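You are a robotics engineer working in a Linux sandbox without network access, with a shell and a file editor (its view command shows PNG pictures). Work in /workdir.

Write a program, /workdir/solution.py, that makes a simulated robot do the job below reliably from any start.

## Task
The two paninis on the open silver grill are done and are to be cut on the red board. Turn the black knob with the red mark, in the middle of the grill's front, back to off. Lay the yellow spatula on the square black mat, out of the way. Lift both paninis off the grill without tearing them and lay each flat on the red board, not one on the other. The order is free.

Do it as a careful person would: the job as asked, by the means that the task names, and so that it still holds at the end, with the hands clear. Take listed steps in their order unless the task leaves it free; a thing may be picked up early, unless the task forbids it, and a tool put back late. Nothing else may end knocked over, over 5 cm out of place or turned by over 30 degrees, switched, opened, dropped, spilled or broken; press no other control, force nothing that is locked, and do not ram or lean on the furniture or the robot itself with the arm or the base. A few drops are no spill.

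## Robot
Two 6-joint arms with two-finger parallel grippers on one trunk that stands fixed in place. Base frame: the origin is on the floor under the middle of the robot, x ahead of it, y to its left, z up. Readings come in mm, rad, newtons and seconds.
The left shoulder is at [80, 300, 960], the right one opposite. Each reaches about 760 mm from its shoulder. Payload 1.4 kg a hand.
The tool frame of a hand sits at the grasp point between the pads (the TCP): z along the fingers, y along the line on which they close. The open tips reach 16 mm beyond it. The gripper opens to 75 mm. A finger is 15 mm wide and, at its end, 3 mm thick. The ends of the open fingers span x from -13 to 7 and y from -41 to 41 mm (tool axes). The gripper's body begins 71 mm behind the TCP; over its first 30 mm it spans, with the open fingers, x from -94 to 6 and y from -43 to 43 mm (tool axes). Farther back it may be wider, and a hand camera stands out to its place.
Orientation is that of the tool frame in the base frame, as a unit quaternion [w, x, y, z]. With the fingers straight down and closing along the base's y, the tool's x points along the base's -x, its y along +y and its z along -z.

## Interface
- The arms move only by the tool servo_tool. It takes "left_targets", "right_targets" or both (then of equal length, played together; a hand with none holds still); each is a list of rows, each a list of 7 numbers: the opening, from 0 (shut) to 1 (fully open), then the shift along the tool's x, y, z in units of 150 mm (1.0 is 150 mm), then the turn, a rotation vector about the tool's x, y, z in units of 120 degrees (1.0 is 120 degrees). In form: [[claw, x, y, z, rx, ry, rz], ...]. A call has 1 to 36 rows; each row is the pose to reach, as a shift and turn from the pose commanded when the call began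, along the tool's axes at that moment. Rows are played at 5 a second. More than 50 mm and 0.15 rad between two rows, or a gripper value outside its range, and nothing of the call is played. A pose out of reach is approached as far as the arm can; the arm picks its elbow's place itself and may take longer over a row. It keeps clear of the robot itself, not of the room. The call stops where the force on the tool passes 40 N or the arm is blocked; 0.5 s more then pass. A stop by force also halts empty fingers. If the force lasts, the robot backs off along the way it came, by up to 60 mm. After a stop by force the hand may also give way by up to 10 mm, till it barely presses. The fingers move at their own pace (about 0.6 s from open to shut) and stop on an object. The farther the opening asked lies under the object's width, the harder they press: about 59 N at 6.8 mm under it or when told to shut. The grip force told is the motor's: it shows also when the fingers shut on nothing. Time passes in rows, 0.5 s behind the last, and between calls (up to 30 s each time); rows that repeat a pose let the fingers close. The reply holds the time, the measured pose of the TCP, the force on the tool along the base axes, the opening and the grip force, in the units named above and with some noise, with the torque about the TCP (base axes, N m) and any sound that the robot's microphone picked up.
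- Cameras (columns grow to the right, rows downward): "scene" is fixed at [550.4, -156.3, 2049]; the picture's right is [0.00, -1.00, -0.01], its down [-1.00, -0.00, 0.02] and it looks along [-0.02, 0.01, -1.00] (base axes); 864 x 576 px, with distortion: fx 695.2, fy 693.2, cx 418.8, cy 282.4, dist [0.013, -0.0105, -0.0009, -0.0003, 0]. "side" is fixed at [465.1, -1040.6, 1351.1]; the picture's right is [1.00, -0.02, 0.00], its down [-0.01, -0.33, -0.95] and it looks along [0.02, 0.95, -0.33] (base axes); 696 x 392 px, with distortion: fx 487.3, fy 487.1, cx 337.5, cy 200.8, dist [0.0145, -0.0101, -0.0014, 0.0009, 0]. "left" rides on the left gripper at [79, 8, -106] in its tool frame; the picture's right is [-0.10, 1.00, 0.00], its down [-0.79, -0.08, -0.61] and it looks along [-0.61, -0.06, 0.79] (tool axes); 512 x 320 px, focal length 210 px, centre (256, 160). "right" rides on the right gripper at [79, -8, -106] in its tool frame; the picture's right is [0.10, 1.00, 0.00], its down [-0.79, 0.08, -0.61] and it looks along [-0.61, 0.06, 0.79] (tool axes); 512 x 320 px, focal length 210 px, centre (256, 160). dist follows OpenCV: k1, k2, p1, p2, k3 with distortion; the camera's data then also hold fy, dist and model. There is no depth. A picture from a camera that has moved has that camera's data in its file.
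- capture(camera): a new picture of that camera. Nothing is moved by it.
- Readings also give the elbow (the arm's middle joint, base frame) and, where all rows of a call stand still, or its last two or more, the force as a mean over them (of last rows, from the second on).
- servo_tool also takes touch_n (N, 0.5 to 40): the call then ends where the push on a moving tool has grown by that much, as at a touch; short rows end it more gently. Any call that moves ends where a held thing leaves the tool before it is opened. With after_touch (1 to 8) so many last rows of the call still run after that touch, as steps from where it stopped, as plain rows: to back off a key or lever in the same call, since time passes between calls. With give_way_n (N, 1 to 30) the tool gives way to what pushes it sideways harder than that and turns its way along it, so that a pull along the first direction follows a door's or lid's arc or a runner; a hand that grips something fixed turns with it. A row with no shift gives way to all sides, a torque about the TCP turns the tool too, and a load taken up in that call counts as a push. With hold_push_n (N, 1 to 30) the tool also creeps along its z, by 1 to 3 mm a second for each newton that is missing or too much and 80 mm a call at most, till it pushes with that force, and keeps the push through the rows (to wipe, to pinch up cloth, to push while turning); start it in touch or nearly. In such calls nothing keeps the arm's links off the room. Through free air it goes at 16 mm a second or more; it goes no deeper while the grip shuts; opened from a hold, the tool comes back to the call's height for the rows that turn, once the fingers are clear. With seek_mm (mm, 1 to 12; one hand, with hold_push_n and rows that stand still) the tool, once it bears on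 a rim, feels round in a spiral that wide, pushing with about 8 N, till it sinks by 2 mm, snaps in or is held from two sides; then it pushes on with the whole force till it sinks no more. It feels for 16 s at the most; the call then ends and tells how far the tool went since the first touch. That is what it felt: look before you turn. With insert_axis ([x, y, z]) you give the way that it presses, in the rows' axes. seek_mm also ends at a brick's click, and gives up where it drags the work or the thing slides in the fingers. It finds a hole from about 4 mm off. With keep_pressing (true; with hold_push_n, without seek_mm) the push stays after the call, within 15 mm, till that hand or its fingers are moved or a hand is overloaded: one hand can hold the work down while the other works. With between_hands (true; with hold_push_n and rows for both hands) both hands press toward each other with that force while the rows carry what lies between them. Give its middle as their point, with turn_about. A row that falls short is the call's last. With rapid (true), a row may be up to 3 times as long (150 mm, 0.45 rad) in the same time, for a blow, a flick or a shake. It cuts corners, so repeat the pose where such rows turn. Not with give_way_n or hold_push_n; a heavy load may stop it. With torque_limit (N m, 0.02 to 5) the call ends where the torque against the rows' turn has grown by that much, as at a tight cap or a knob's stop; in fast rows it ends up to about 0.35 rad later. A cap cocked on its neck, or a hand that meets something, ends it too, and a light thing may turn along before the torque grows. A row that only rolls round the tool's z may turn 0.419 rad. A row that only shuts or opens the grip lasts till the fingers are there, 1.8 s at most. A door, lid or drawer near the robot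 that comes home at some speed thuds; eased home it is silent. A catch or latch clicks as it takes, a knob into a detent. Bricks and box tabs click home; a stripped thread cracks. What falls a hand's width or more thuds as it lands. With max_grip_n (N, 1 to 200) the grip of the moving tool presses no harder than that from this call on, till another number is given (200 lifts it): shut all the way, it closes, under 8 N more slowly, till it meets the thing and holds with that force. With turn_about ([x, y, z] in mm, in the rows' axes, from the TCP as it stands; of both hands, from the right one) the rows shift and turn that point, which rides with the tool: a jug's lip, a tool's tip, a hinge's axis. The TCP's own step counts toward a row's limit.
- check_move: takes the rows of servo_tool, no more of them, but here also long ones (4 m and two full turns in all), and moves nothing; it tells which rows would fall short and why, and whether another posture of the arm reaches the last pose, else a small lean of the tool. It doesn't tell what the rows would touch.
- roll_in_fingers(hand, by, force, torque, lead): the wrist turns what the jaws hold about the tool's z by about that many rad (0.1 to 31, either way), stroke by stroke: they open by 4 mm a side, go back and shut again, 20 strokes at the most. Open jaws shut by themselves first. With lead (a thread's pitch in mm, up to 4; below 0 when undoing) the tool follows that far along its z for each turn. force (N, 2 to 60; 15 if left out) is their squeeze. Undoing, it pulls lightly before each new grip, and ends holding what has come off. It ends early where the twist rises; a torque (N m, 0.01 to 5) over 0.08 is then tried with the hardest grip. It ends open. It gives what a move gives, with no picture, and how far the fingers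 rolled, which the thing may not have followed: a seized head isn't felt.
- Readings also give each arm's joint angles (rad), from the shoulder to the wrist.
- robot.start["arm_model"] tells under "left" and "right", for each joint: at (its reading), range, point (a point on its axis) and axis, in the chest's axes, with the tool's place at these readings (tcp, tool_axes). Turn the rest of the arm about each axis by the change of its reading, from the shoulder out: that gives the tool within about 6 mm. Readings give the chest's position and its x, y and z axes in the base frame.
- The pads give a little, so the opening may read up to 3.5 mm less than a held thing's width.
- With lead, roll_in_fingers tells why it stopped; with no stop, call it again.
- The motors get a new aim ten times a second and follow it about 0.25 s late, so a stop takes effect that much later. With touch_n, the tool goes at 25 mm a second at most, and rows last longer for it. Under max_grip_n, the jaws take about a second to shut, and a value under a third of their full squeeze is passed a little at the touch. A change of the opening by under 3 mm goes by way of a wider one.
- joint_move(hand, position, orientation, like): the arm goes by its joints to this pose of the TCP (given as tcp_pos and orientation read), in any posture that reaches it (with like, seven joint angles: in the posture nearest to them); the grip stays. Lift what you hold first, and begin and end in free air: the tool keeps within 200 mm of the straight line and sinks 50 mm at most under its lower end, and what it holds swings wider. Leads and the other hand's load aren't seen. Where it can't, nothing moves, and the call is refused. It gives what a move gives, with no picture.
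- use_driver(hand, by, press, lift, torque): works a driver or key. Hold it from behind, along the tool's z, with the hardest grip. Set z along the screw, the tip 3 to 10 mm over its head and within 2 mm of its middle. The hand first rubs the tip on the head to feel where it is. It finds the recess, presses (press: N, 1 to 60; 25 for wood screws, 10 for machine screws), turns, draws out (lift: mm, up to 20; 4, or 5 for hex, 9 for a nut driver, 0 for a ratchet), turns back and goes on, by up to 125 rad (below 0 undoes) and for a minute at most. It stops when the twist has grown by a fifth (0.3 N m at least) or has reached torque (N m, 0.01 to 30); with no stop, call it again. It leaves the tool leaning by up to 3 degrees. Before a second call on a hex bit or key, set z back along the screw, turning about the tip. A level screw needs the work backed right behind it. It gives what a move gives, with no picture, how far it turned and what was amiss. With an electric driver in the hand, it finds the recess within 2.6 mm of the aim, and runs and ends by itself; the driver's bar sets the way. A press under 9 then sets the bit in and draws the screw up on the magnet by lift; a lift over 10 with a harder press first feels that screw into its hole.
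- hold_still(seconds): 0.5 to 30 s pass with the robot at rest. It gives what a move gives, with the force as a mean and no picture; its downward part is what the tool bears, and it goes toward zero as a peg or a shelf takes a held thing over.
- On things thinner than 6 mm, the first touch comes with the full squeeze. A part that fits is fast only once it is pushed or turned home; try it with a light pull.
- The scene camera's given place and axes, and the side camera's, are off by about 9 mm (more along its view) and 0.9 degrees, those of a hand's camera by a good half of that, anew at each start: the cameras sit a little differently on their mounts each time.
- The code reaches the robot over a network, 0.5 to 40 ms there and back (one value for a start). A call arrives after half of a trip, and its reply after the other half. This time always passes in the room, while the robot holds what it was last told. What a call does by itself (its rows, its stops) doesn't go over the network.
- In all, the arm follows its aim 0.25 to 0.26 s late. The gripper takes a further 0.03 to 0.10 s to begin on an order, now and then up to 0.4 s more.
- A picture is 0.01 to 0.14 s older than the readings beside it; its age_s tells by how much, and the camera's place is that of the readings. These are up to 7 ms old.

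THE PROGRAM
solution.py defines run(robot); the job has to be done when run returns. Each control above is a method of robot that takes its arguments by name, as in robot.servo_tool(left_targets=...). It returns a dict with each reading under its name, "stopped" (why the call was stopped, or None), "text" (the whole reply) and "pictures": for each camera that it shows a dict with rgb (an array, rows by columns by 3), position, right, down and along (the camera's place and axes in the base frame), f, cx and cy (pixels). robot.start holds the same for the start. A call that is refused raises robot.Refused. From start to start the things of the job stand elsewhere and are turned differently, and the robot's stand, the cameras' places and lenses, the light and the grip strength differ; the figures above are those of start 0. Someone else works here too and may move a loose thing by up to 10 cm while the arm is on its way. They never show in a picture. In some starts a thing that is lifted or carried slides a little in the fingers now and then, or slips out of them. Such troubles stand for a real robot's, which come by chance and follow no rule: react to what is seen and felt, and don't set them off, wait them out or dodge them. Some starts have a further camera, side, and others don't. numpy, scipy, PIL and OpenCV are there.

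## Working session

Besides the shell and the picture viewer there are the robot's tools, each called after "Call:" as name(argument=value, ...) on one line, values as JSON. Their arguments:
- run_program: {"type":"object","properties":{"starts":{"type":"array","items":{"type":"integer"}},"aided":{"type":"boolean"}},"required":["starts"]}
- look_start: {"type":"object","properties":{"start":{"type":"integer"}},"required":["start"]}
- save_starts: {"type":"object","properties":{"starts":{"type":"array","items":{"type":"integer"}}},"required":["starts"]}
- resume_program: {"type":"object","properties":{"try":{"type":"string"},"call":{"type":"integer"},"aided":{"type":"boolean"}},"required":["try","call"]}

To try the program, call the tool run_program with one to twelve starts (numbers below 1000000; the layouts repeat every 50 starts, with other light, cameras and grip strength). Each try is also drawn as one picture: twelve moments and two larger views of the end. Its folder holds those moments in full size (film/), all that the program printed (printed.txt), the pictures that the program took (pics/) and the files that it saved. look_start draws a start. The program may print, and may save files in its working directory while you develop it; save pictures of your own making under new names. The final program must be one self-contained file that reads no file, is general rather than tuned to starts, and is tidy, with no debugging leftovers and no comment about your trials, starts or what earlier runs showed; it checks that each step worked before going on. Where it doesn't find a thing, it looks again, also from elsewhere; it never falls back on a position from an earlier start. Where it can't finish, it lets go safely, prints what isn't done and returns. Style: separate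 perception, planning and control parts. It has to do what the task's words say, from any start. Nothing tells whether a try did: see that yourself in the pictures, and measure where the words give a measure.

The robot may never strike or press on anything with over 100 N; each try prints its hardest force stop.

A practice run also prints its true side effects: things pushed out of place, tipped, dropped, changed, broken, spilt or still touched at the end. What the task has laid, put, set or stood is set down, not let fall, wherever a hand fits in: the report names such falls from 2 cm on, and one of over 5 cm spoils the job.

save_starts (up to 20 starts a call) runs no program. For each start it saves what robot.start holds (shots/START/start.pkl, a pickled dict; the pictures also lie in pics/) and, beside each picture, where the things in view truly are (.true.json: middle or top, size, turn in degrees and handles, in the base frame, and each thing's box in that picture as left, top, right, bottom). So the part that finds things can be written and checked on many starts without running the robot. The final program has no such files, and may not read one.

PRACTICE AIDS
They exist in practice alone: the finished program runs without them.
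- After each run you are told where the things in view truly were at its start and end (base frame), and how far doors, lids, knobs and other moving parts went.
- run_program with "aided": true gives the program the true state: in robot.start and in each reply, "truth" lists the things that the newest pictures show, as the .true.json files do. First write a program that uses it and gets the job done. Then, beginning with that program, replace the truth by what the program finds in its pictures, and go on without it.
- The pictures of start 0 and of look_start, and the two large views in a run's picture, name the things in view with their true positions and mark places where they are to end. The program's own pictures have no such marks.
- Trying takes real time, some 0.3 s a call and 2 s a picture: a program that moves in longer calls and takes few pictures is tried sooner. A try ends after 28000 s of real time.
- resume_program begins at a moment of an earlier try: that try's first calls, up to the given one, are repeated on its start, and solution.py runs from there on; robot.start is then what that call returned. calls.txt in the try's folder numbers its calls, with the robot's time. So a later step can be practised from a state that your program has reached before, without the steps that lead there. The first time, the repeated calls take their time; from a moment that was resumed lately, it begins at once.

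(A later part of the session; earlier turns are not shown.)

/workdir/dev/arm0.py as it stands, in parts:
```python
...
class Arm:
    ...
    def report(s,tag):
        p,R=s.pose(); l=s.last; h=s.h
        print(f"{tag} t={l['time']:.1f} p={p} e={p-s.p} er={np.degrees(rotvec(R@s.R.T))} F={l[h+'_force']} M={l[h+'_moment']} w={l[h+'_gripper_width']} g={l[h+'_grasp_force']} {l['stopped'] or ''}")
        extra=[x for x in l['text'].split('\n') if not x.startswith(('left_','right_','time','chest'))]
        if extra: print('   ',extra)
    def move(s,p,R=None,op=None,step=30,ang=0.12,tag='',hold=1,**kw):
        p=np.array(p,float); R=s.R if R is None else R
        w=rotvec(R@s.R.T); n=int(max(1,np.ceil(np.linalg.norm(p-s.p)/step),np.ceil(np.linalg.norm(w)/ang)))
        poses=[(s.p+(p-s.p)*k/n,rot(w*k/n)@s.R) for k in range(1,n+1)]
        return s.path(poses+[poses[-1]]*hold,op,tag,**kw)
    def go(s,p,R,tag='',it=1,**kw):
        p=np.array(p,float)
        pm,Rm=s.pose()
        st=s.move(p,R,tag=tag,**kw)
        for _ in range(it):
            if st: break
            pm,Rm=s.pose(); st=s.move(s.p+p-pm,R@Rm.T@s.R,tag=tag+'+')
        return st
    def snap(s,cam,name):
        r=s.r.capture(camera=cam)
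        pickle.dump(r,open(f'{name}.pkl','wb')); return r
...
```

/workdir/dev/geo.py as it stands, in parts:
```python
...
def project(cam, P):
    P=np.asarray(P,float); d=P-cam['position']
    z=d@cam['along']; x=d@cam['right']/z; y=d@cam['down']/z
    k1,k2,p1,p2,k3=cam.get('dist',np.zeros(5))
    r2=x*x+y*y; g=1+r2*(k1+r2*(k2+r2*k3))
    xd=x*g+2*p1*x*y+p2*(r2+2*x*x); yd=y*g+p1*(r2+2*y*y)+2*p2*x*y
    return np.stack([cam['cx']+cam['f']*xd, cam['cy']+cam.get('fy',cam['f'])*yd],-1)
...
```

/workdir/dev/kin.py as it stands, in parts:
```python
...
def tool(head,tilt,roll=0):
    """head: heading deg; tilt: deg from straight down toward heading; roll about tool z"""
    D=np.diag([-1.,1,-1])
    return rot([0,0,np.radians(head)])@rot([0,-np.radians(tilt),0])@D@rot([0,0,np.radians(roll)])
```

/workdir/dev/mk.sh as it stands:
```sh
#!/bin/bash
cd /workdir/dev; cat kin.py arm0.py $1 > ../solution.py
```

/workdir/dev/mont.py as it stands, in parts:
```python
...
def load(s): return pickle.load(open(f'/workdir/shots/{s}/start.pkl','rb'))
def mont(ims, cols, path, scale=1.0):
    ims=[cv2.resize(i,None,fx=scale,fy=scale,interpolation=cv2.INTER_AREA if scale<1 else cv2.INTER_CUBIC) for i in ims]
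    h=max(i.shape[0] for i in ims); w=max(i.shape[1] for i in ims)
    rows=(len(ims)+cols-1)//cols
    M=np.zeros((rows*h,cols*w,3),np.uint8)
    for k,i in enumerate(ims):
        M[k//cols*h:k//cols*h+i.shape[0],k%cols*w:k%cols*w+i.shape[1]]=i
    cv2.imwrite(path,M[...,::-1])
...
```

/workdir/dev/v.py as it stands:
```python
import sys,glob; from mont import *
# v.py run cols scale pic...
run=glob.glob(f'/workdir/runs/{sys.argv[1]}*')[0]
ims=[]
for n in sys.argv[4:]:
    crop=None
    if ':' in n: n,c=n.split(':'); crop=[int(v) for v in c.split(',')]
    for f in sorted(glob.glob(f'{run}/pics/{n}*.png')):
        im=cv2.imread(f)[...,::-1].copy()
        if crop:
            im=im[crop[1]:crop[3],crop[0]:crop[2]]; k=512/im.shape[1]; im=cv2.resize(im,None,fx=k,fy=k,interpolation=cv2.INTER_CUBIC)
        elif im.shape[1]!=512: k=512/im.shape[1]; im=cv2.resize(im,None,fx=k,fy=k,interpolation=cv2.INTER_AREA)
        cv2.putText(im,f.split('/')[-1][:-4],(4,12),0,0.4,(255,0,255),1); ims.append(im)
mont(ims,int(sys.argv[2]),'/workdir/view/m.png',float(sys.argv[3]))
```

View /workdir/view/m.png

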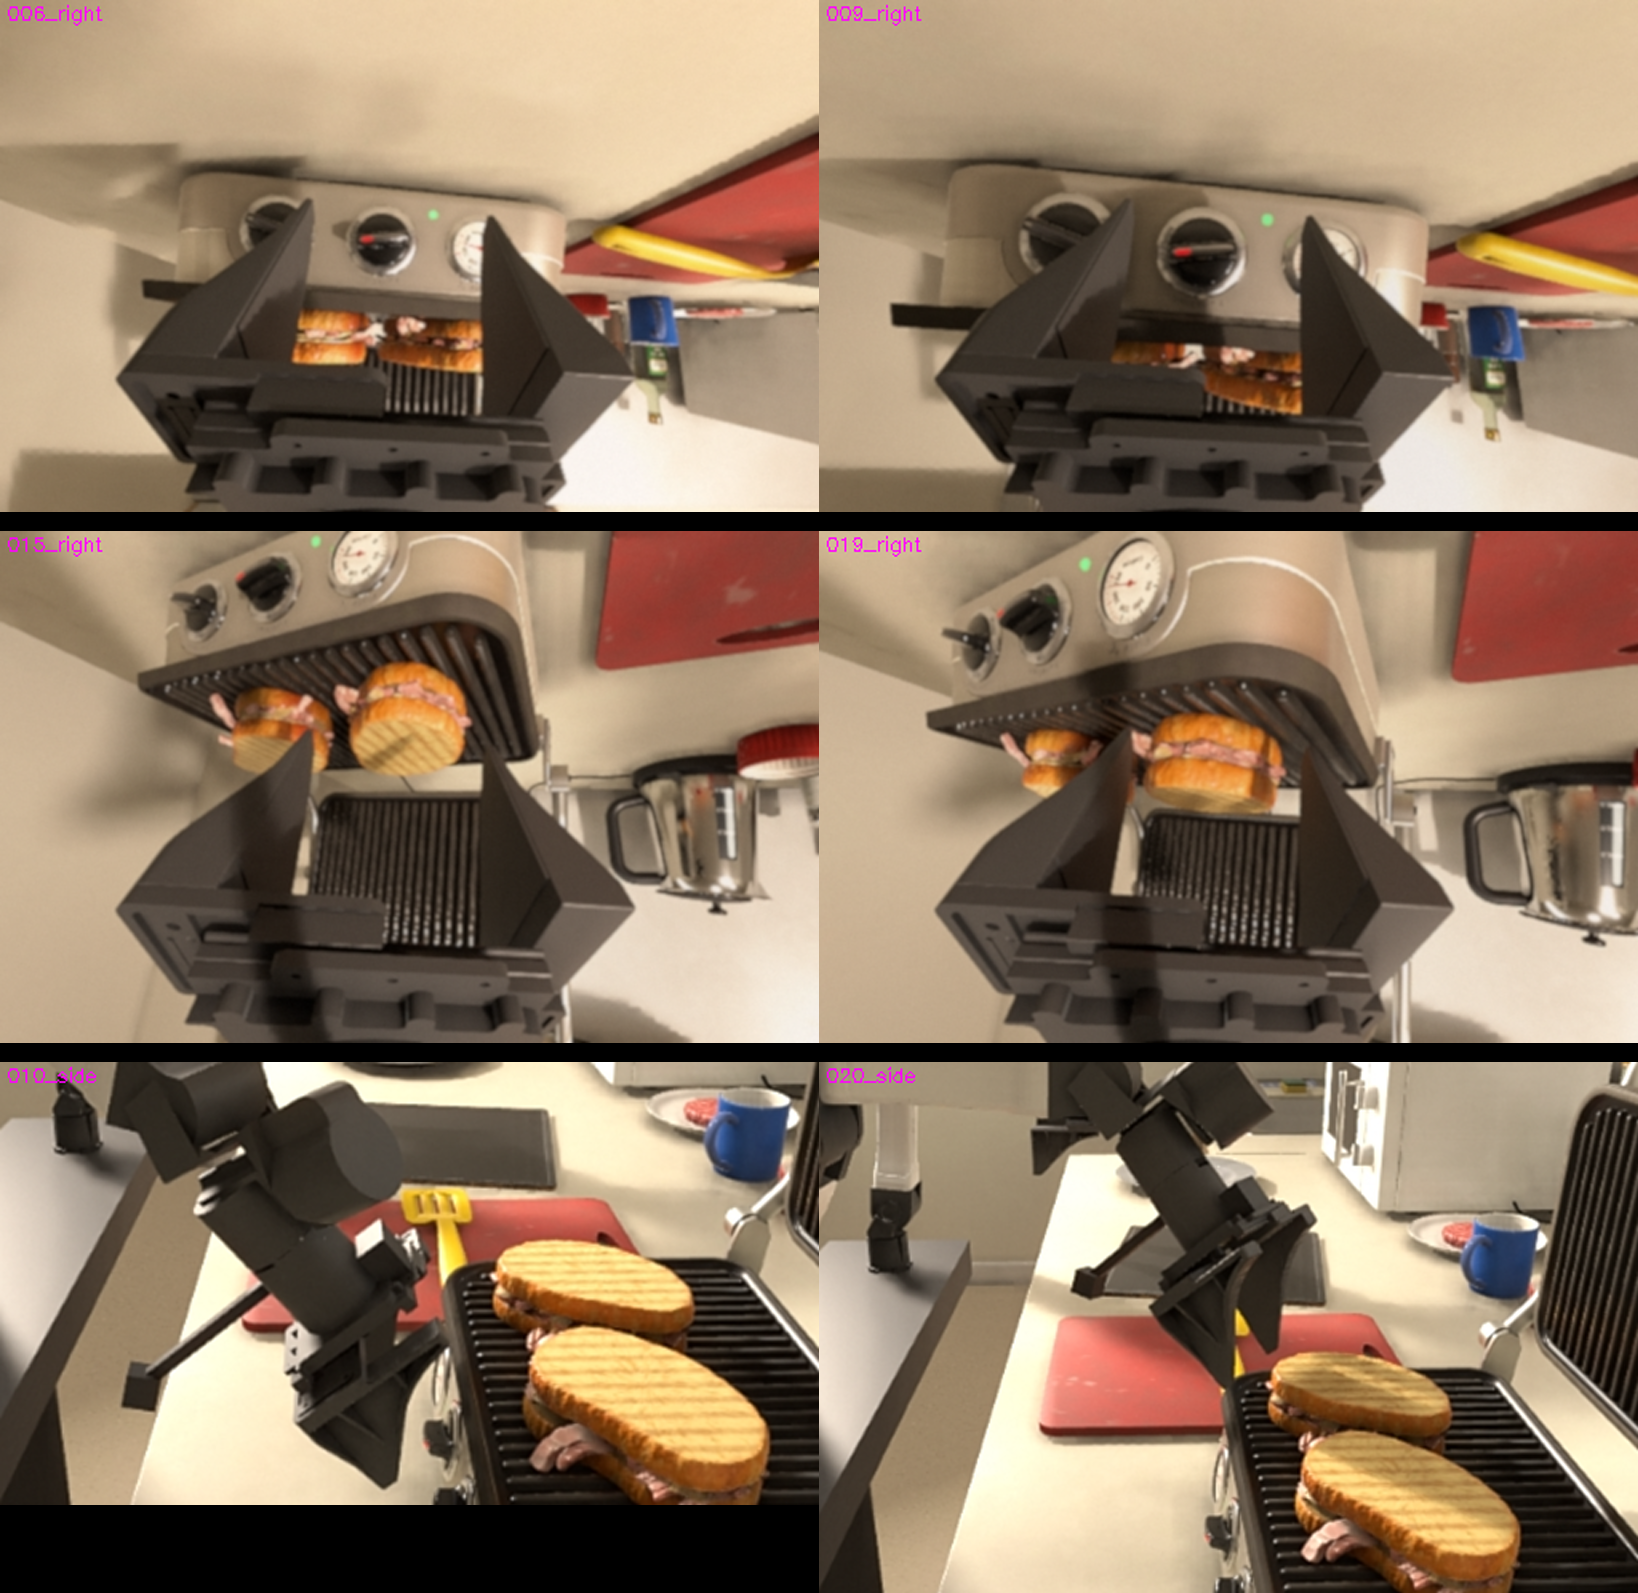

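```bash
cd /workdir/dev; python3 v.py 003 3 1.1 009:195,115,295,200 019:90,10,190,95 015:115,0,215,85 010:470,320,540,392 011:630,250,730,300 021:540,150,800,400
```

```text
(no output)
```

View /workdir/view/m.png

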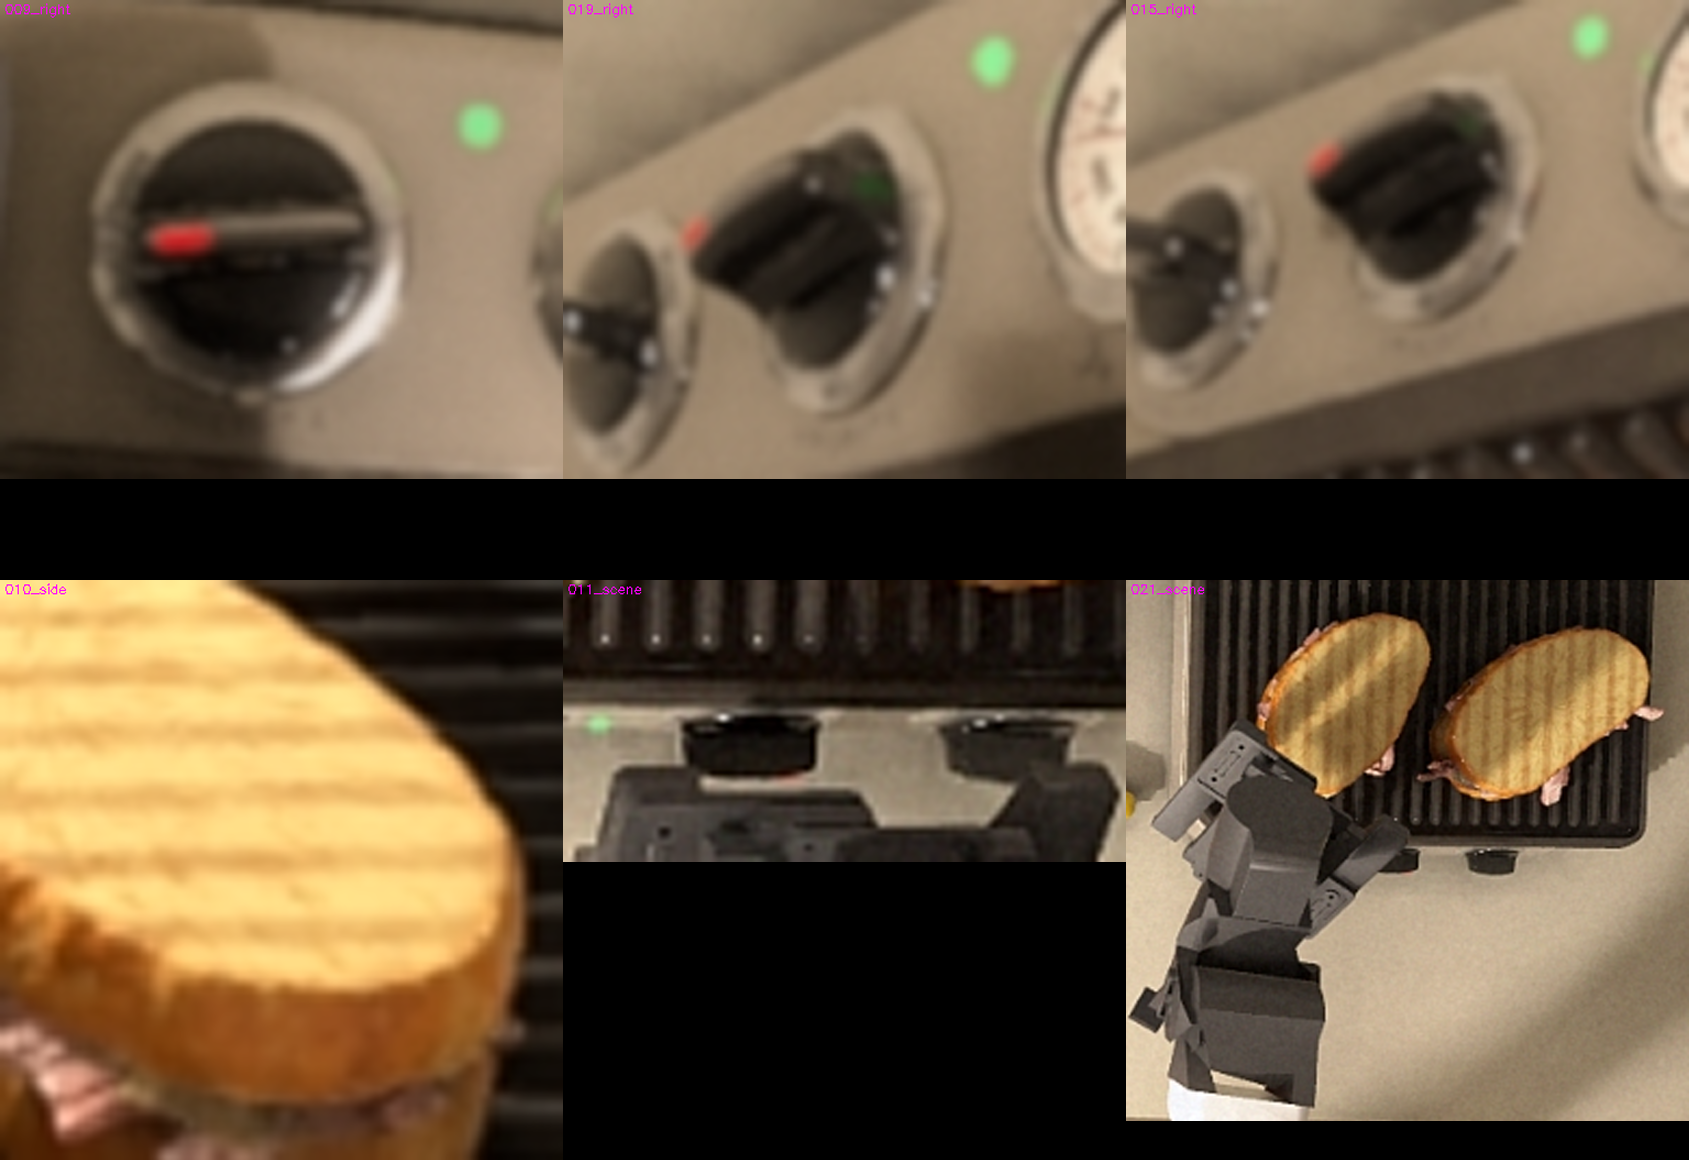

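```bash
cd /workdir/dev; cat > p.py <<'E'
import sys,glob; from mont import *; from geo import *
run=glob.glob(f'/workdir/runs/{sys.argv[1]}*')[0]
ims=[]
for n in sys.argv[2:]:
    r=pickle.load(open(f'{run}/{n}.pkl','rb')); cam=list(r['pictures'].values())[0]
    K=1.7
    im=cv2.resize(cam['rgb'],None,fx=K,fy=K,interpolation=cv2.INTER_CUBIC)
    def dot(P,c):
        u=(project(cam,P)+.5)*K; cv2.circle(im,tuple(int(v) for v in u),3,c,-1)
    for t in r['truth']:
        if 'dial' in t['name']: dot(t['pivot'],(0,255,255)); dot(t['handles'][0],(255,0,255)); print(n,t['name'],t.get('box'),project(cam,t['centre']))
        if t['name']=='panini':
            for c in t['corners']: dot(c,(0,255,0))
            dot(t['centre'],(0,0,255))
    for x in (360,740):
        for y in (-50,-310): dot([x,y,921],(0,255,0))
    ims.append(im)
mont(ims,2,'../view/m.png')
E
python3 p.py 003 k1 k2 p1 p2
```

```text
k1 function dial None [250.49045453 147.47106357]
k1 heat dial None [183.29508653 141.39371047]
k2 function dial None [251.09869307 154.75969244]
k2 heat dial None [163.36554006 146.70942081]
p1 function dial None [163.78715478  28.15779281]
p1 heat dial None [121.18302067  46.58663854]
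p2 function dial None [130.62124096  52.11011859]
p2 heat dial None [93.35461654 70.58937687]
```

View /workdir/view/m.png

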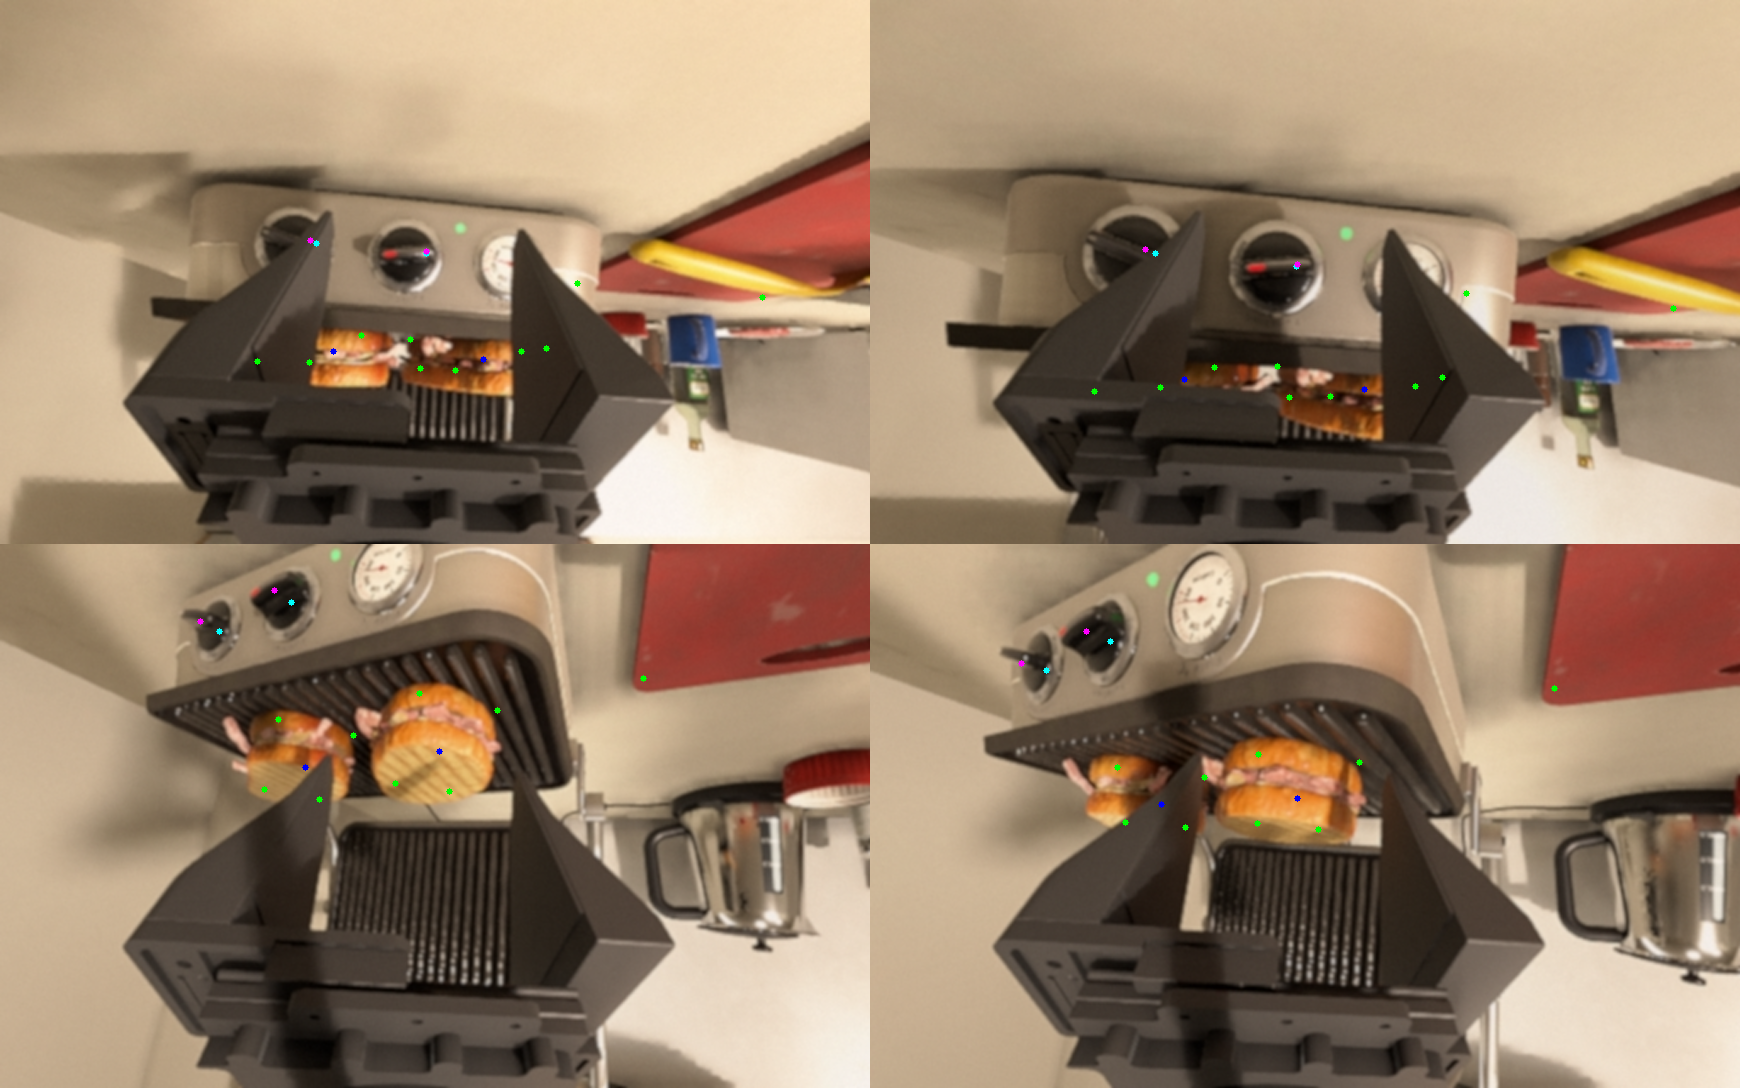

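```bash
cd /workdir/dev; sed -i "s/not x.startswith(('left_','right_','time','chest'))/not x.startswith(('left','right','time','chest'))/" arm0.py
cat >> arm0.py <<'E'
def pan(r,near):
    for t in r.get('truth',[]):
        if t['name']=='panini' and np.linalg.norm(np.array(t['centre'][:2])-near[:2])<70:
            print('     P',[int(v) for v in t['centre']],[[int(v) for v in c] for c in t['corners']],t['top_z'])
E
cat > e2.py <<'E'
def run(robot):
    A=Arm(robot,'right')
    A.move([400,-420,1100],tool(-15,35),tag='up')
    h=-37; u=np.array([np.cos(np.radians(h)),np.sin(np.radians(h)),0]); v=np.array([-u[1],u[0],0])
    c=np.array([620,-457,1027.])-3*v
    R=tool(h,45)
    A.go(c-90*u+[0,0,25],R,tag='pre')
    A.go(c-80*u,R,tag='pre2'); A.snap('right','a')
    for s in (-62,-52,-42,-32):
        A.go(c+s*u,R,tag=f's{s}',op=1,step=4); r=A.snap('right',f'b{-s}'); pan(r,c)
        A.move(A.p,op=0,max_grip_n=3,hold=6,tag='  grip3'); pan(A.last,c)
        A.move(A.p,op=0,max_grip_n=6,hold=6,tag='  grip6'); pan(A.last,c)
        A.snap('right',f'c{-s}')
        A.move(A.p,op=1,hold=3,tag='  open')
    A.snap('scene','t');A.snap('side','s')
E
./mk.sh e2.py
```

```text
(no output)
```

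Call:
run_program(starts=[0], aided=true)

```text
start 0: the program ran to its end; ended at 41 s after 36 calls; force stops 0; side effects: none; picture: runs/004_start0/film.png
truly, at the start (base frame, mm): function dial middle [512.0, -518.0, 957.0], turned to 80.5 degrees (shut 0.0, open 80.0); high heat spatula middle [550.0, -181.0, 936.0], turned -90.0 degrees; table mat top [571.0, 160.0, 916.0], turned 171.0 degrees; panini middle [620.0, -457.0, 1024.0]; board top [550.0, -180.0, 921.0], turned 0.0 degrees; panini middle [616.0, -590.0, 1024.0]; heat dial middle [512.0, -590.0, 956.0], turned to 216.0 degrees (shut 0.0, open 216.0); table mat middle [571.0, 160.0, 913.0], turned 171.0 degrees; dinner plate middle [550.0, 600.0, 922.0], turned -90.0 degrees; top right drawer unit drawer middle [542.0, -590.0, 778.0], slid to 0.0 (shut 0.0, open 475.0); panini grill middle [650.0, -520.0, 974.0], turned -90.0 degrees; left cabinet drawer middle [542.0, 555.0, 778.0], slid to 0.0 (shut 0.0, open 475.0); plastic board middle [550.0, -180.0, 915.0], turned 0.0 degrees
truly, at the end (base frame, mm): function dial middle [512.0, -518.0, 957.0], turned to 80.5 degrees (shut 0.0, open 80.0); high heat spatula middle [550.0, -181.0, 936.0], turned -90.0 degrees; table mat top [571.0, 160.0, 916.0], turned 171.0 degrees; panini middle [629.0, -464.0, 1024.0]; board top [550.0, -180.0, 921.0], turned 0.0 degrees; panini middle [616.0, -590.0, 1024.0]; panini grill middle [650.0, -520.0, 974.0], turned -90.0 degrees; heat dial middle [512.0, -590.0, 956.0], turned to 216.0 degrees (shut 0.0, open 216.0); upper grill plate middle [818.0, -520.0, 1140.0], turned to 2.5 degrees (shut 0.0, open 21.0); plastic board middle [550.0, -180.0, 915.0], turned 0.0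 degrees; grill lid middle [841.0, -520.0, 1204.0], turned to 90.0 degrees (shut 0.0, open 90.0); table mat middle [571.0, 160.0, 913.0], turned 171.0 degrees; dinner plate middle [550.0, 600.0, 922.0], turned -90.0 degrees; left cabinet drawer middle [542.0, 555.0, 778.0], slid to 0.0 (shut 0.0, open 475.0)
truly, parts that move: function dial turns from 0 (shut) to 80 (open) degrees: 80.5 at the start, 80.5 to 80.5 on the way, 80.5 at the end; heat dial turns from 0 (shut) to 216 (open) degrees: 216 at the start, 216 to 216 on the way, 216 at the end; top right drawer unit drawer slides from 0 (shut) to 475 (open) mm: 0 at the start, 0 to 0 on the way, 0 at the end; left cabinet drawer slides from 0 (shut) to 475 (open) mm: 0 at the start, 0 to 0 on the way, 0 at the end; upper grill plate turns from 0 (shut) to 21 (open) degrees: 2.6 at the start, 2.5 to 2.6 on the way, 2.5 at the end; grill lid turns from 0 (shut) to 90 (open) degrees: 90 at the start, 90 to 90 on the way, 90 at the end; second right drawer unit drawer slides from 0 (shut) to 475 (open) mm: 0 at the start, 0 to 0 on the way, 0 at the end
626, -409, 1011], [561, -434, 1011], [648, -513, 1036]] 1044.0
  grip6 t=24.0 p=[ 576.8 -428.  1027.8] e=[-0.03  1.9   3.5 ] er=[-0.11 -0.71  0.01] F=[-2.1, 0.1, 0.0] M=[0.0, 0.0, -0.03] w=53.3 g=4.2 
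     P [622, -457, 1024] [[680, -486, 1037], [625, -410, 1011], [561, -433, 1011], [648, -513, 1036]] 1045.0
  open t=25.5 p=[ 576.7 -428.3 1027.7] e=[-0.13  1.6   3.4 ] er=[-0.11 -0.71  0.01] F=[-1.3, 0.9, 0.1] M=[-0.02, -0.01, -0.01] w=75.1 g=0.1 
s-42 t=26.8 p=[ 583.9 -432.  1030.7] e=[-0.75  2.12  3.7 ] er=[ 0.13 -0.33 -0.14] F=[-5.2, 0.4, -2.0] M=[-0.01, -0.05, -0.02] w=75.1 g=0.0 
s-42+ t=27.7 p=[ 584.6 -433.4 1030.8] e=[-0.8   2.84  7.5 ] er=[ 0.26 -0.88 -0.1 ] F=[0.7, 1.1, 2.5] M=[-0.01, 0.04, -0.07] w=75.1 g=0.0 
     P [622, -458, 1024] [[681, -477, 1037], [615, -407, 1011], [561, -439, 1016], [648, -513, 1036]] 1044.0
  grip3 t=30.0 p=[ 585.9 -433.9 1029.8] e=[0.5  2.34 6.5 ] er=[ 0.15 -0.89 -0.18] F=[-2.6, 0.5, 0.4] M=[-0.02, 0.01, -0.03] w=67.0 g=2.0 
     P [623, -459, 1024] [[676, -453, 1036], [582, -411, 1011], [563, -449, 1007], [660, -515, 1024]] 1044.0
  grip6 t=31.9 p=[ 585.9 -433.9 1029.8] e=[0.5  2.34 6.5 ] er=[ 0.15 -0.89 -0.18] F=[-4.2, 1.2, -0.4] M=[0.03, -0.06, -0.01] w=59.9 g=4.3 
     P [623, -459, 1024] [[676, -454, 1036], [583, -410, 1012], [564, -448, 1007], [660, -515, 1024]] 1045.0
  open t=33.4 p=[ 585.9 -434.  1029.8] e=[0.5  2.24 6.5 ] er=[ 0.15 -0.89 -0.18] F=[-4.0, 1.5, -1.3] M=[0.04, -0.07, 0.0] w=75.1 g=0.1 
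s-32 t=34.7 p=[ 590.4 -437.1 1028.7] e=[-2.24  3.04  1.7 ] er=[ 0.15  0.05 -0.19] F=[-7.5, 1.5, -3.8] M=[0.01, -0.03, -0.05] w=75.1 g=0.1 
s-32+ t=35.6 p=[ 592.9 -440.2 1027.9] e=[-1.98  2.98  2.6 ] er=[ 0.26 -0.01 -0.36] F=[-6.4, 2.1, -3.5] M=[-0.04, 0.02, -0.02] w=75.1 g=0.1 
     P [628, -463, 1024] [[686, -484, 1037], [610, -412, 1010], [567, -443, 1016], [652, -519, 1036]] 1044.0
  grip3 t=38.0 p=[ 593.5 -440.8 1028.5] e=[-1.38  2.38  3.2 ] er=[-0.11 -0.11  0.13] F=[-2.2, 0.2, -0.2] M=[-0.02, -0.02, -0.04] w=69.6 g=1.7 
     P [629, -464, 1024] [[681, -459, 1036], [588, -416, 1011], [573, -462, 1011], [665, -521, 1024]] 1044.0
  grip6 t=39.9 p=[ 593.5 -441.  1028.5] e=[-1.38  2.18  3.2 ] er=[-0.11 -0.11  0.13] F=[-2.5, 0.7, 1.0] M=[0.02, -0.01, -0.06] w=63.6 g=3.3 
     P [629, -464, 1024] [[682, -459, 1036], [588, -416, 1011], [569, -454, 1007], [665, -521, 1024]] 1045.0
  open t=41.4 p=[ 593.5 -441.1 1028.5] e=[-1.38  2.08  3.2 ] er=[-0.11 -0.11  0.13] F=[-2.2, 0.8, -0.6] M=[-0.01, 0.04, -0.01] w=74.7 g=0.0
```

```bash
cd /workdir/dev; grep -E "grip|^s-" ../runs/004*/printed.txt | sed -E 's/ e=.*F=/ F=/; s/M=\[[^]]*\]//' ; python3 v.py 004 3 1.15 '0[012345]*_right'; ls ../runs/004*/pics | grep png | tr '\n' ' '
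```

```text
s-62 t=8.5 p=[ 568.  -420.5 1029.8] F=[-5.9, 0.5, -2.9]  w=75.1 g=0.0 
s-62+ t=9.4 p=[ 568.3 -421.9 1028.3] F=[-4.0, 0.7, -1.9]  w=75.1 g=0.1 
  grip3 t=13.4 p=[ 568.2 -421.8 1028.2] F=[-4.6, 1.2, 1.1]  w=48.1 g=2.9 
  grip6 t=15.8 p=[ 568.3 -421.9 1028.3] F=[-4.9, 0.9, 0.9]  w=41.4 g=3.6 
s-52 t=18.6 p=[ 576.5 -426.3 1029.7] F=[-6.2, 0.9, -2.7]  w=75.1 g=0.0 
s-52+ t=19.5 p=[ 576.6 -428.  1028.8] F=[-1.4, 0.6, 0.4]  w=75.1 g=0.1 
  grip3 t=22.1 p=[ 576.7 -428.2 1027.7] F=[-2.2, 0.6, 0.3]  w=59.9 g=2.3 
  grip6 t=24.0 p=[ 576.8 -428.  1027.8] F=[-2.1, 0.1, 0.0]  w=53.3 g=4.2 
s-42 t=26.8 p=[ 583.9 -432.  1030.7] F=[-5.2, 0.4, -2.0]  w=75.1 g=0.0 
s-42+ t=27.7 p=[ 584.6 -433.4 1030.8] F=[0.7, 1.1, 2.5]  w=75.1 g=0.0 
  grip3 t=30.0 p=[ 585.9 -433.9 1029.8] F=[-2.6, 0.5, 0.4]  w=67.0 g=2.0 
  grip6 t=31.9 p=[ 585.9 -433.9 1029.8] F=[-4.2, 1.2, -0.4]  w=59.9 g=4.3 
s-32 t=34.7 p=[ 590.4 -437.1 1028.7] F=[-7.5, 1.5, -3.8]  w=75.1 g=0.1 
s-32+ t=35.6 p=[ 592.9 -440.2 1027.9] F=[-6.4, 2.1, -3.5]  w=75.1 g=0.1 
  grip3 t=38.0 p=[ 593.5 -440.8 1028.5] F=[-2.2, 0.2, -0.2]  w=69.6 g=1.7 
  grip6 t=39.9 p=[ 593.5 -441.  1028.5] F=[-2.5, 0.7, 1.0]  w=63.6 g=3.3 
000_left.png 000_right.png 000_scene.png 000_side.png 007_right.png 010_right.png 014_right.png 019_right.png 023_right.png 027_right.png 031_right.png 036_right.png 039_right.png 042_scene.png 043_side.png 
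```

View /workdir/view/m.png

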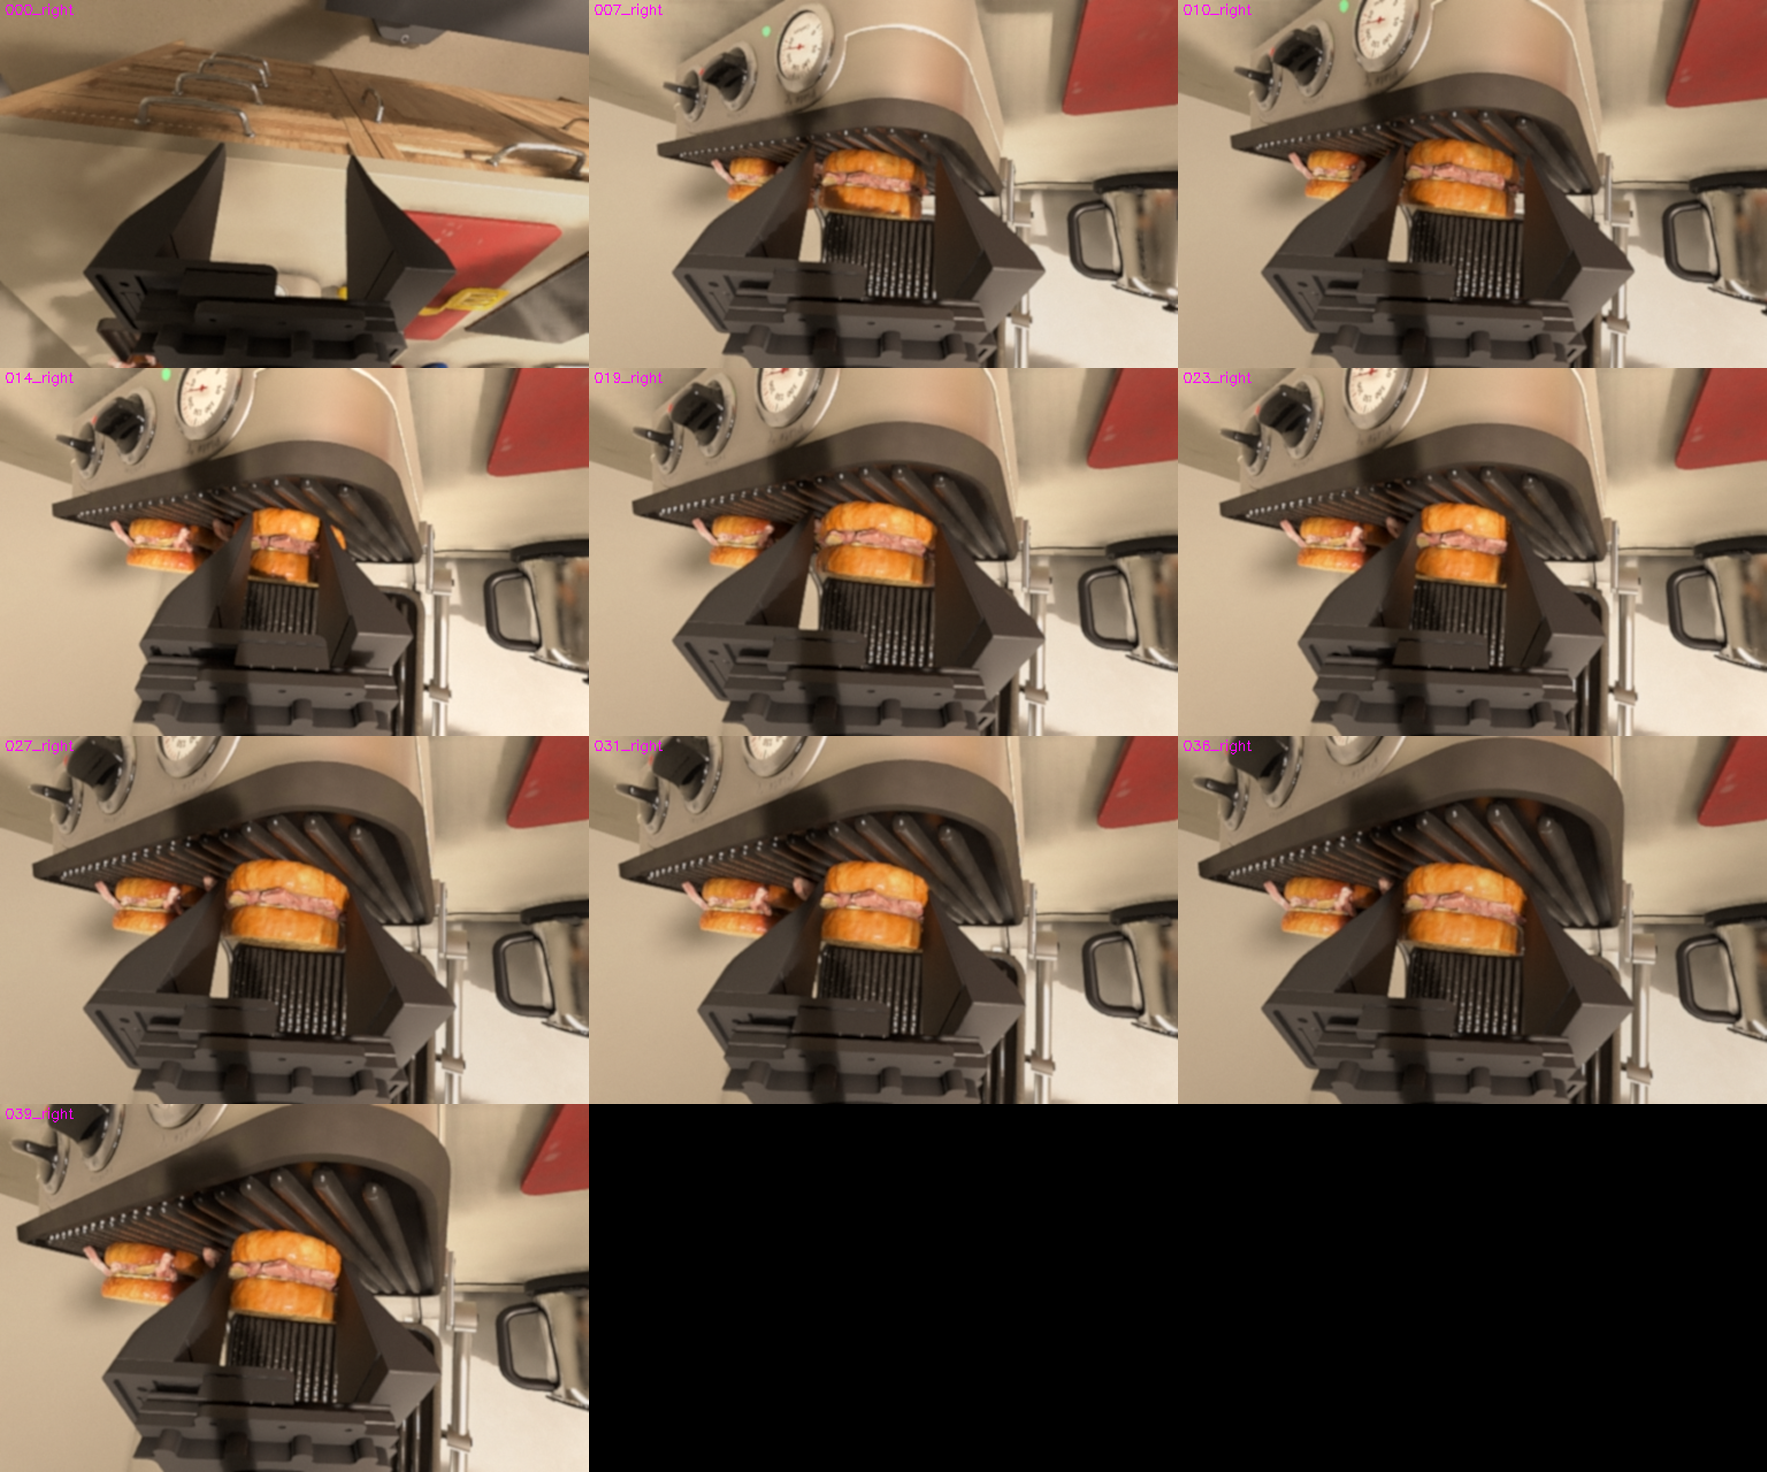

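```bash
cd /workdir/dev; cat >> arm0.py <<'E'
def pans(r):
    for t in r.get('truth',[]):
        if t['name']=='panini':
            print('     P',[int(v) for v in t['centre']],[[int(v) for v in c] for c in t['corners']],t['top_z'],{k:v for k,v in t.items() if k not in ('name','centre','corners','top_z','box')} or '')
E
cat > e3.py <<'E'
def run(robot):
    A=Arm(robot,'right')
    A.move(A.p,op=0,max_grip_n=8,hold=8,tag='grip8')
    A.move(A.p+[0,0,20],step=5,tag='l1'); pans(A.last); A.snap('right','a'); A.snap('side','as')
    A.move(A.p+[-20,15,40],step=8,tag='l2'); pans(A.last); A.snap('right','b'); A.snap('side','bs')
    A.last=robot.hold_still(seconds=3); A.report('still'); pans(A.last)
    A.move([450,-250,1060],tool(-20,45),step=15,tag='carry'); pans(A.last); A.snap('right','c'); A.snap('side','cs'); A.snap('scene','ct')
    A.move([400,-200,1000],tool(-10,45),step=15,tag='carry'); pans(A.last); A.snap('right','d'); A.snap('side','ds')
    A.move([400,-200,960],step=5,tag='down'); pans(A.last); A.snap('right','e')
    A.move([400,-200,945],step=3,tag='down'); pans(A.last); A.snap('right','f'); A.snap('side','fs')
    A.move(A.p,op=1,hold=4,tag='open'); pans(A.last)
    A.move(A.p+[-40,7,30],step=8,tag='back'); pans(A.last); A.snap('right','g'); A.snap('side','gs')
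E
./mk.sh e3.py
```

```text
(no output)
```

Call:
resume_program(try="004_start0", call=36, aided=true)

```text
start 0: the program ran to its end; ended at 66 s after 24 calls; force stops 0; side effects: none; picture: runs/005_start0/film.png
truly, at the start (base frame, mm): function dial middle [512.0, -518.0, 957.0], turned to 80.5 degrees (shut 0.0, open 80.0); high heat spatula middle [550.0, -181.0, 936.0], turned -90.0 degrees; table mat top [571.0, 160.0, 916.0], turned 171.0 degrees; panini middle [620.0, -457.0, 1024.0]; board top [550.0, -180.0, 921.0], turned 0.0 degrees; panini middle [616.0, -590.0, 1024.0]; heat dial middle [512.0, -590.0, 956.0], turned to 216.0 degrees (shut 0.0, open 216.0); table mat middle [571.0, 160.0, 913.0], turned 171.0 degrees; dinner plate middle [550.0, 600.0, 922.0], turned -90.0 degrees; top right drawer unit drawer middle [542.0, -590.0, 778.0], slid to 0.0 (shut 0.0, open 475.0); panini grill middle [650.0, -520.0, 974.0], turned -90.0 degrees; left cabinet drawer middle [542.0, 555.0, 778.0], slid to 0.0 (shut 0.0, open 475.0); plastic board middle [550.0, -180.0, 915.0], turned 0.0 degrees
truly, at the end (base frame, mm): function dial middle [512.0, -518.0, 957.0], turned to 80.5 degrees (shut 0.0, open 80.0); high heat spatula middle [550.0, -181.0, 936.0], turned -90.0 degrees; table mat top [571.0, 160.0, 916.0], turned 171.0 degrees; panini middle [448.0, -213.0, 941.0]; board top [550.0, -180.0, 921.0], turned 0.0 degrees; panini middle [616.0, -590.0, 1024.0]; plastic board middle [550.0, -180.0, 915.0], turned 0.0 degrees; middle cabinet drawer middle [542.0, -15.0, 778.0], slid to 0.0 (shut 0.0, open 475.0); table mat middle [571.0, 160.0, 913.0], turned 171.0 degrees; dinner plate middle [550.0,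 600.0, 922.0], turned -90.0 degrees; heat dial middle [512.0, -590.0, 956.0], turned to 216.0 degrees (shut 0.0, open 216.0); panini grill middle [650.0, -520.0, 974.0], turned -90.0 degrees; left cabinet drawer middle [542.0, 555.0, 778.0], slid to 0.0 (shut 0.0, open 475.0)
truly, parts that move: function dial turns from 0 (shut) to 80 (open) degrees: 80.5 at the start, 80.5 to 80.5 on the way, 80.5 at the end; heat dial turns from 0 (shut) to 216 (open) degrees: 216 at the start, 216 to 216 on the way, 216 at the end; top right drawer unit drawer slides from 0 (shut) to 475 (open) mm: 0 at the start, 0 to 0 on the way, 0 at the end; left cabinet drawer slides from 0 (shut) to 475 (open) mm: 0 at the start, 0 to 0 on the way, 0 at the end; upper grill plate turns from 0 (shut) to 21 (open) degrees: 2.6 at the start, 2.5 to 2.6 on the way, 2.5 at the end; grill lid turns from 0 (shut) to 90 (open) degrees: 90 at the start, 90 to 90 on the way, 90 at the end; second right drawer unit drawer slides from 0 (shut) to 475 (open) mm: 0 at the start, 0 to 0 on the way, 0 at the end; middle cabinet drawer slides from 0 (shut) to 475 (open) mm: 0 at the start, 0 to 0 on the way, 0 at the end
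, [558, -560, 1011], [628, -657, 1037]] 1044.0 
still t=51.7 p=[ 572.2 -428.6 1070.9] e=[ -1.5  -2.5 -17.5] er=[0.79 2.81 0.34] F=[-3.5, -0.1, -4.7] M=[0.03, 0.04, 0.07] w=54.4 g=5.3 
     P [606, -454, 1049] [[659, -451, 1042], [559, -408, 1057], [546, -441, 1054], [640, -511, 1033]] 1091.0 
     P [616, -590, 1024] [[671, -623, 1037], [600, -524, 1010], [558, -560, 1011], [628, -657, 1037]] 1044.0 
carry t=55.4 p=[ 447.3 -251.2 1046.2] e=[ -2.7  -1.2 -13.8] er=[0.04 2.9  0.36] F=[3.2, 1.2, -0.1] M=[0.07, 0.09, 0.1] w=54.4 g=4.7 
     P [488, -268, 1025] [[538, -250, 1016], [437, -232, 1038], [427, -272, 1032], [536, -313, 1007]] 1068.0 
     P [616, -590, 1024] [[671, -623, 1037], [600, -524, 1010], [558, -560, 1011], [628, -657, 1037]] 1044.0 
carry t=57.6 p=[ 396.7 -202.6  988.4] e=[ -3.3  -2.6 -11.6] er=[-0.45  3.04  0.02] F=[4.5, 1.2, 0.1] M=[0.02, 0.16, -0.01] w=54.4 g=4.9 
     P [440, -214, 967] [[495, -250, 950], [486, -188, 958], [384, -187, 980], [381, -228, 974]] 1010.0 
     P [616, -590, 1024] [[671, -623, 1037], [600, -524, 1010], [558, -560, 1011], [628, -657, 1037]] 1044.0 
down t=59.9 p=[ 398.8 -201.5  958.2] e=[-1.2 -1.5 -1.8] er=[ 0.31  1.11 -0.1 ] F=[-0.4, -0.8, 1.5] M=[0.0, 0.08, 0.02] w=54.4 g=5.0 
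     P [445, -213, 948] [[502, -249, 951], [492, -187, 952], [387, -186, 947], [384, -227, 941]] 979.0 
     P [616, -590, 1024] [[671, -623, 1037], [600, -524, 1010], [558, -560, 1011], [628, -657, 1037]] 1044.0 
down t=61.6 p=[ 401.6 -200.8  947.1] e=[ 1.6 -0.8  2.1] er=[ 0.36 -0.02 -0.16] F=[-1.2, -0.6, 2.4] M=[-0.01, 0.05, 0.03] w=51.4 g=6.3 
     P [448, -213, 942] [[504, -249, 940], [494, -186, 952], [390, -185, 934], [388, -226, 929]] 966.0 
     P [616, -590, 1024] [[671, -623, 1037], [600, -524, 1010], [558, -560, 1011], [628, -657, 1037]] 1044.0 
open t=63.4 p=[ 401.1 -200.7  946.1] e=[ 1.1 -0.7  1.1] er=[ 0.36 -0.02 -0.16] F=[-0.6, -0.6, 2.5] M=[-0.01, 0.09, 0.01] w=75.1 g=0.1 
     P [448, -213, 941] [[504, -249, 941], [494, -187, 953], [392, -185, 928], [396, -234, 928]] 961.0 
     P [616, -590, 1024] [[671, -623, 1037], [600, -524, 1010], [558, -560, 1011], [628, -657, 1037]] 1044.0 
back t=65.5 p=[ 362.7 -192.8  970.9] e=[ 2.7  0.2 -4.1] er=[0.04 0.26 0.07] F=[-0.3, -0.2, -0.1] M=[0.07, 0.01, 0.07] w=75.1 g=0.1 
     P [448, -213, 941] [[504, -249, 941], [494, -187, 953], [392, -185, 928], [396, -234, 928]] 961.0 
     P [616, -590, 1024] [[671, -623, 1037], [600, -524, 1010], [558, -560, 1011], [628, -657, 1037]] 1044.0
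```

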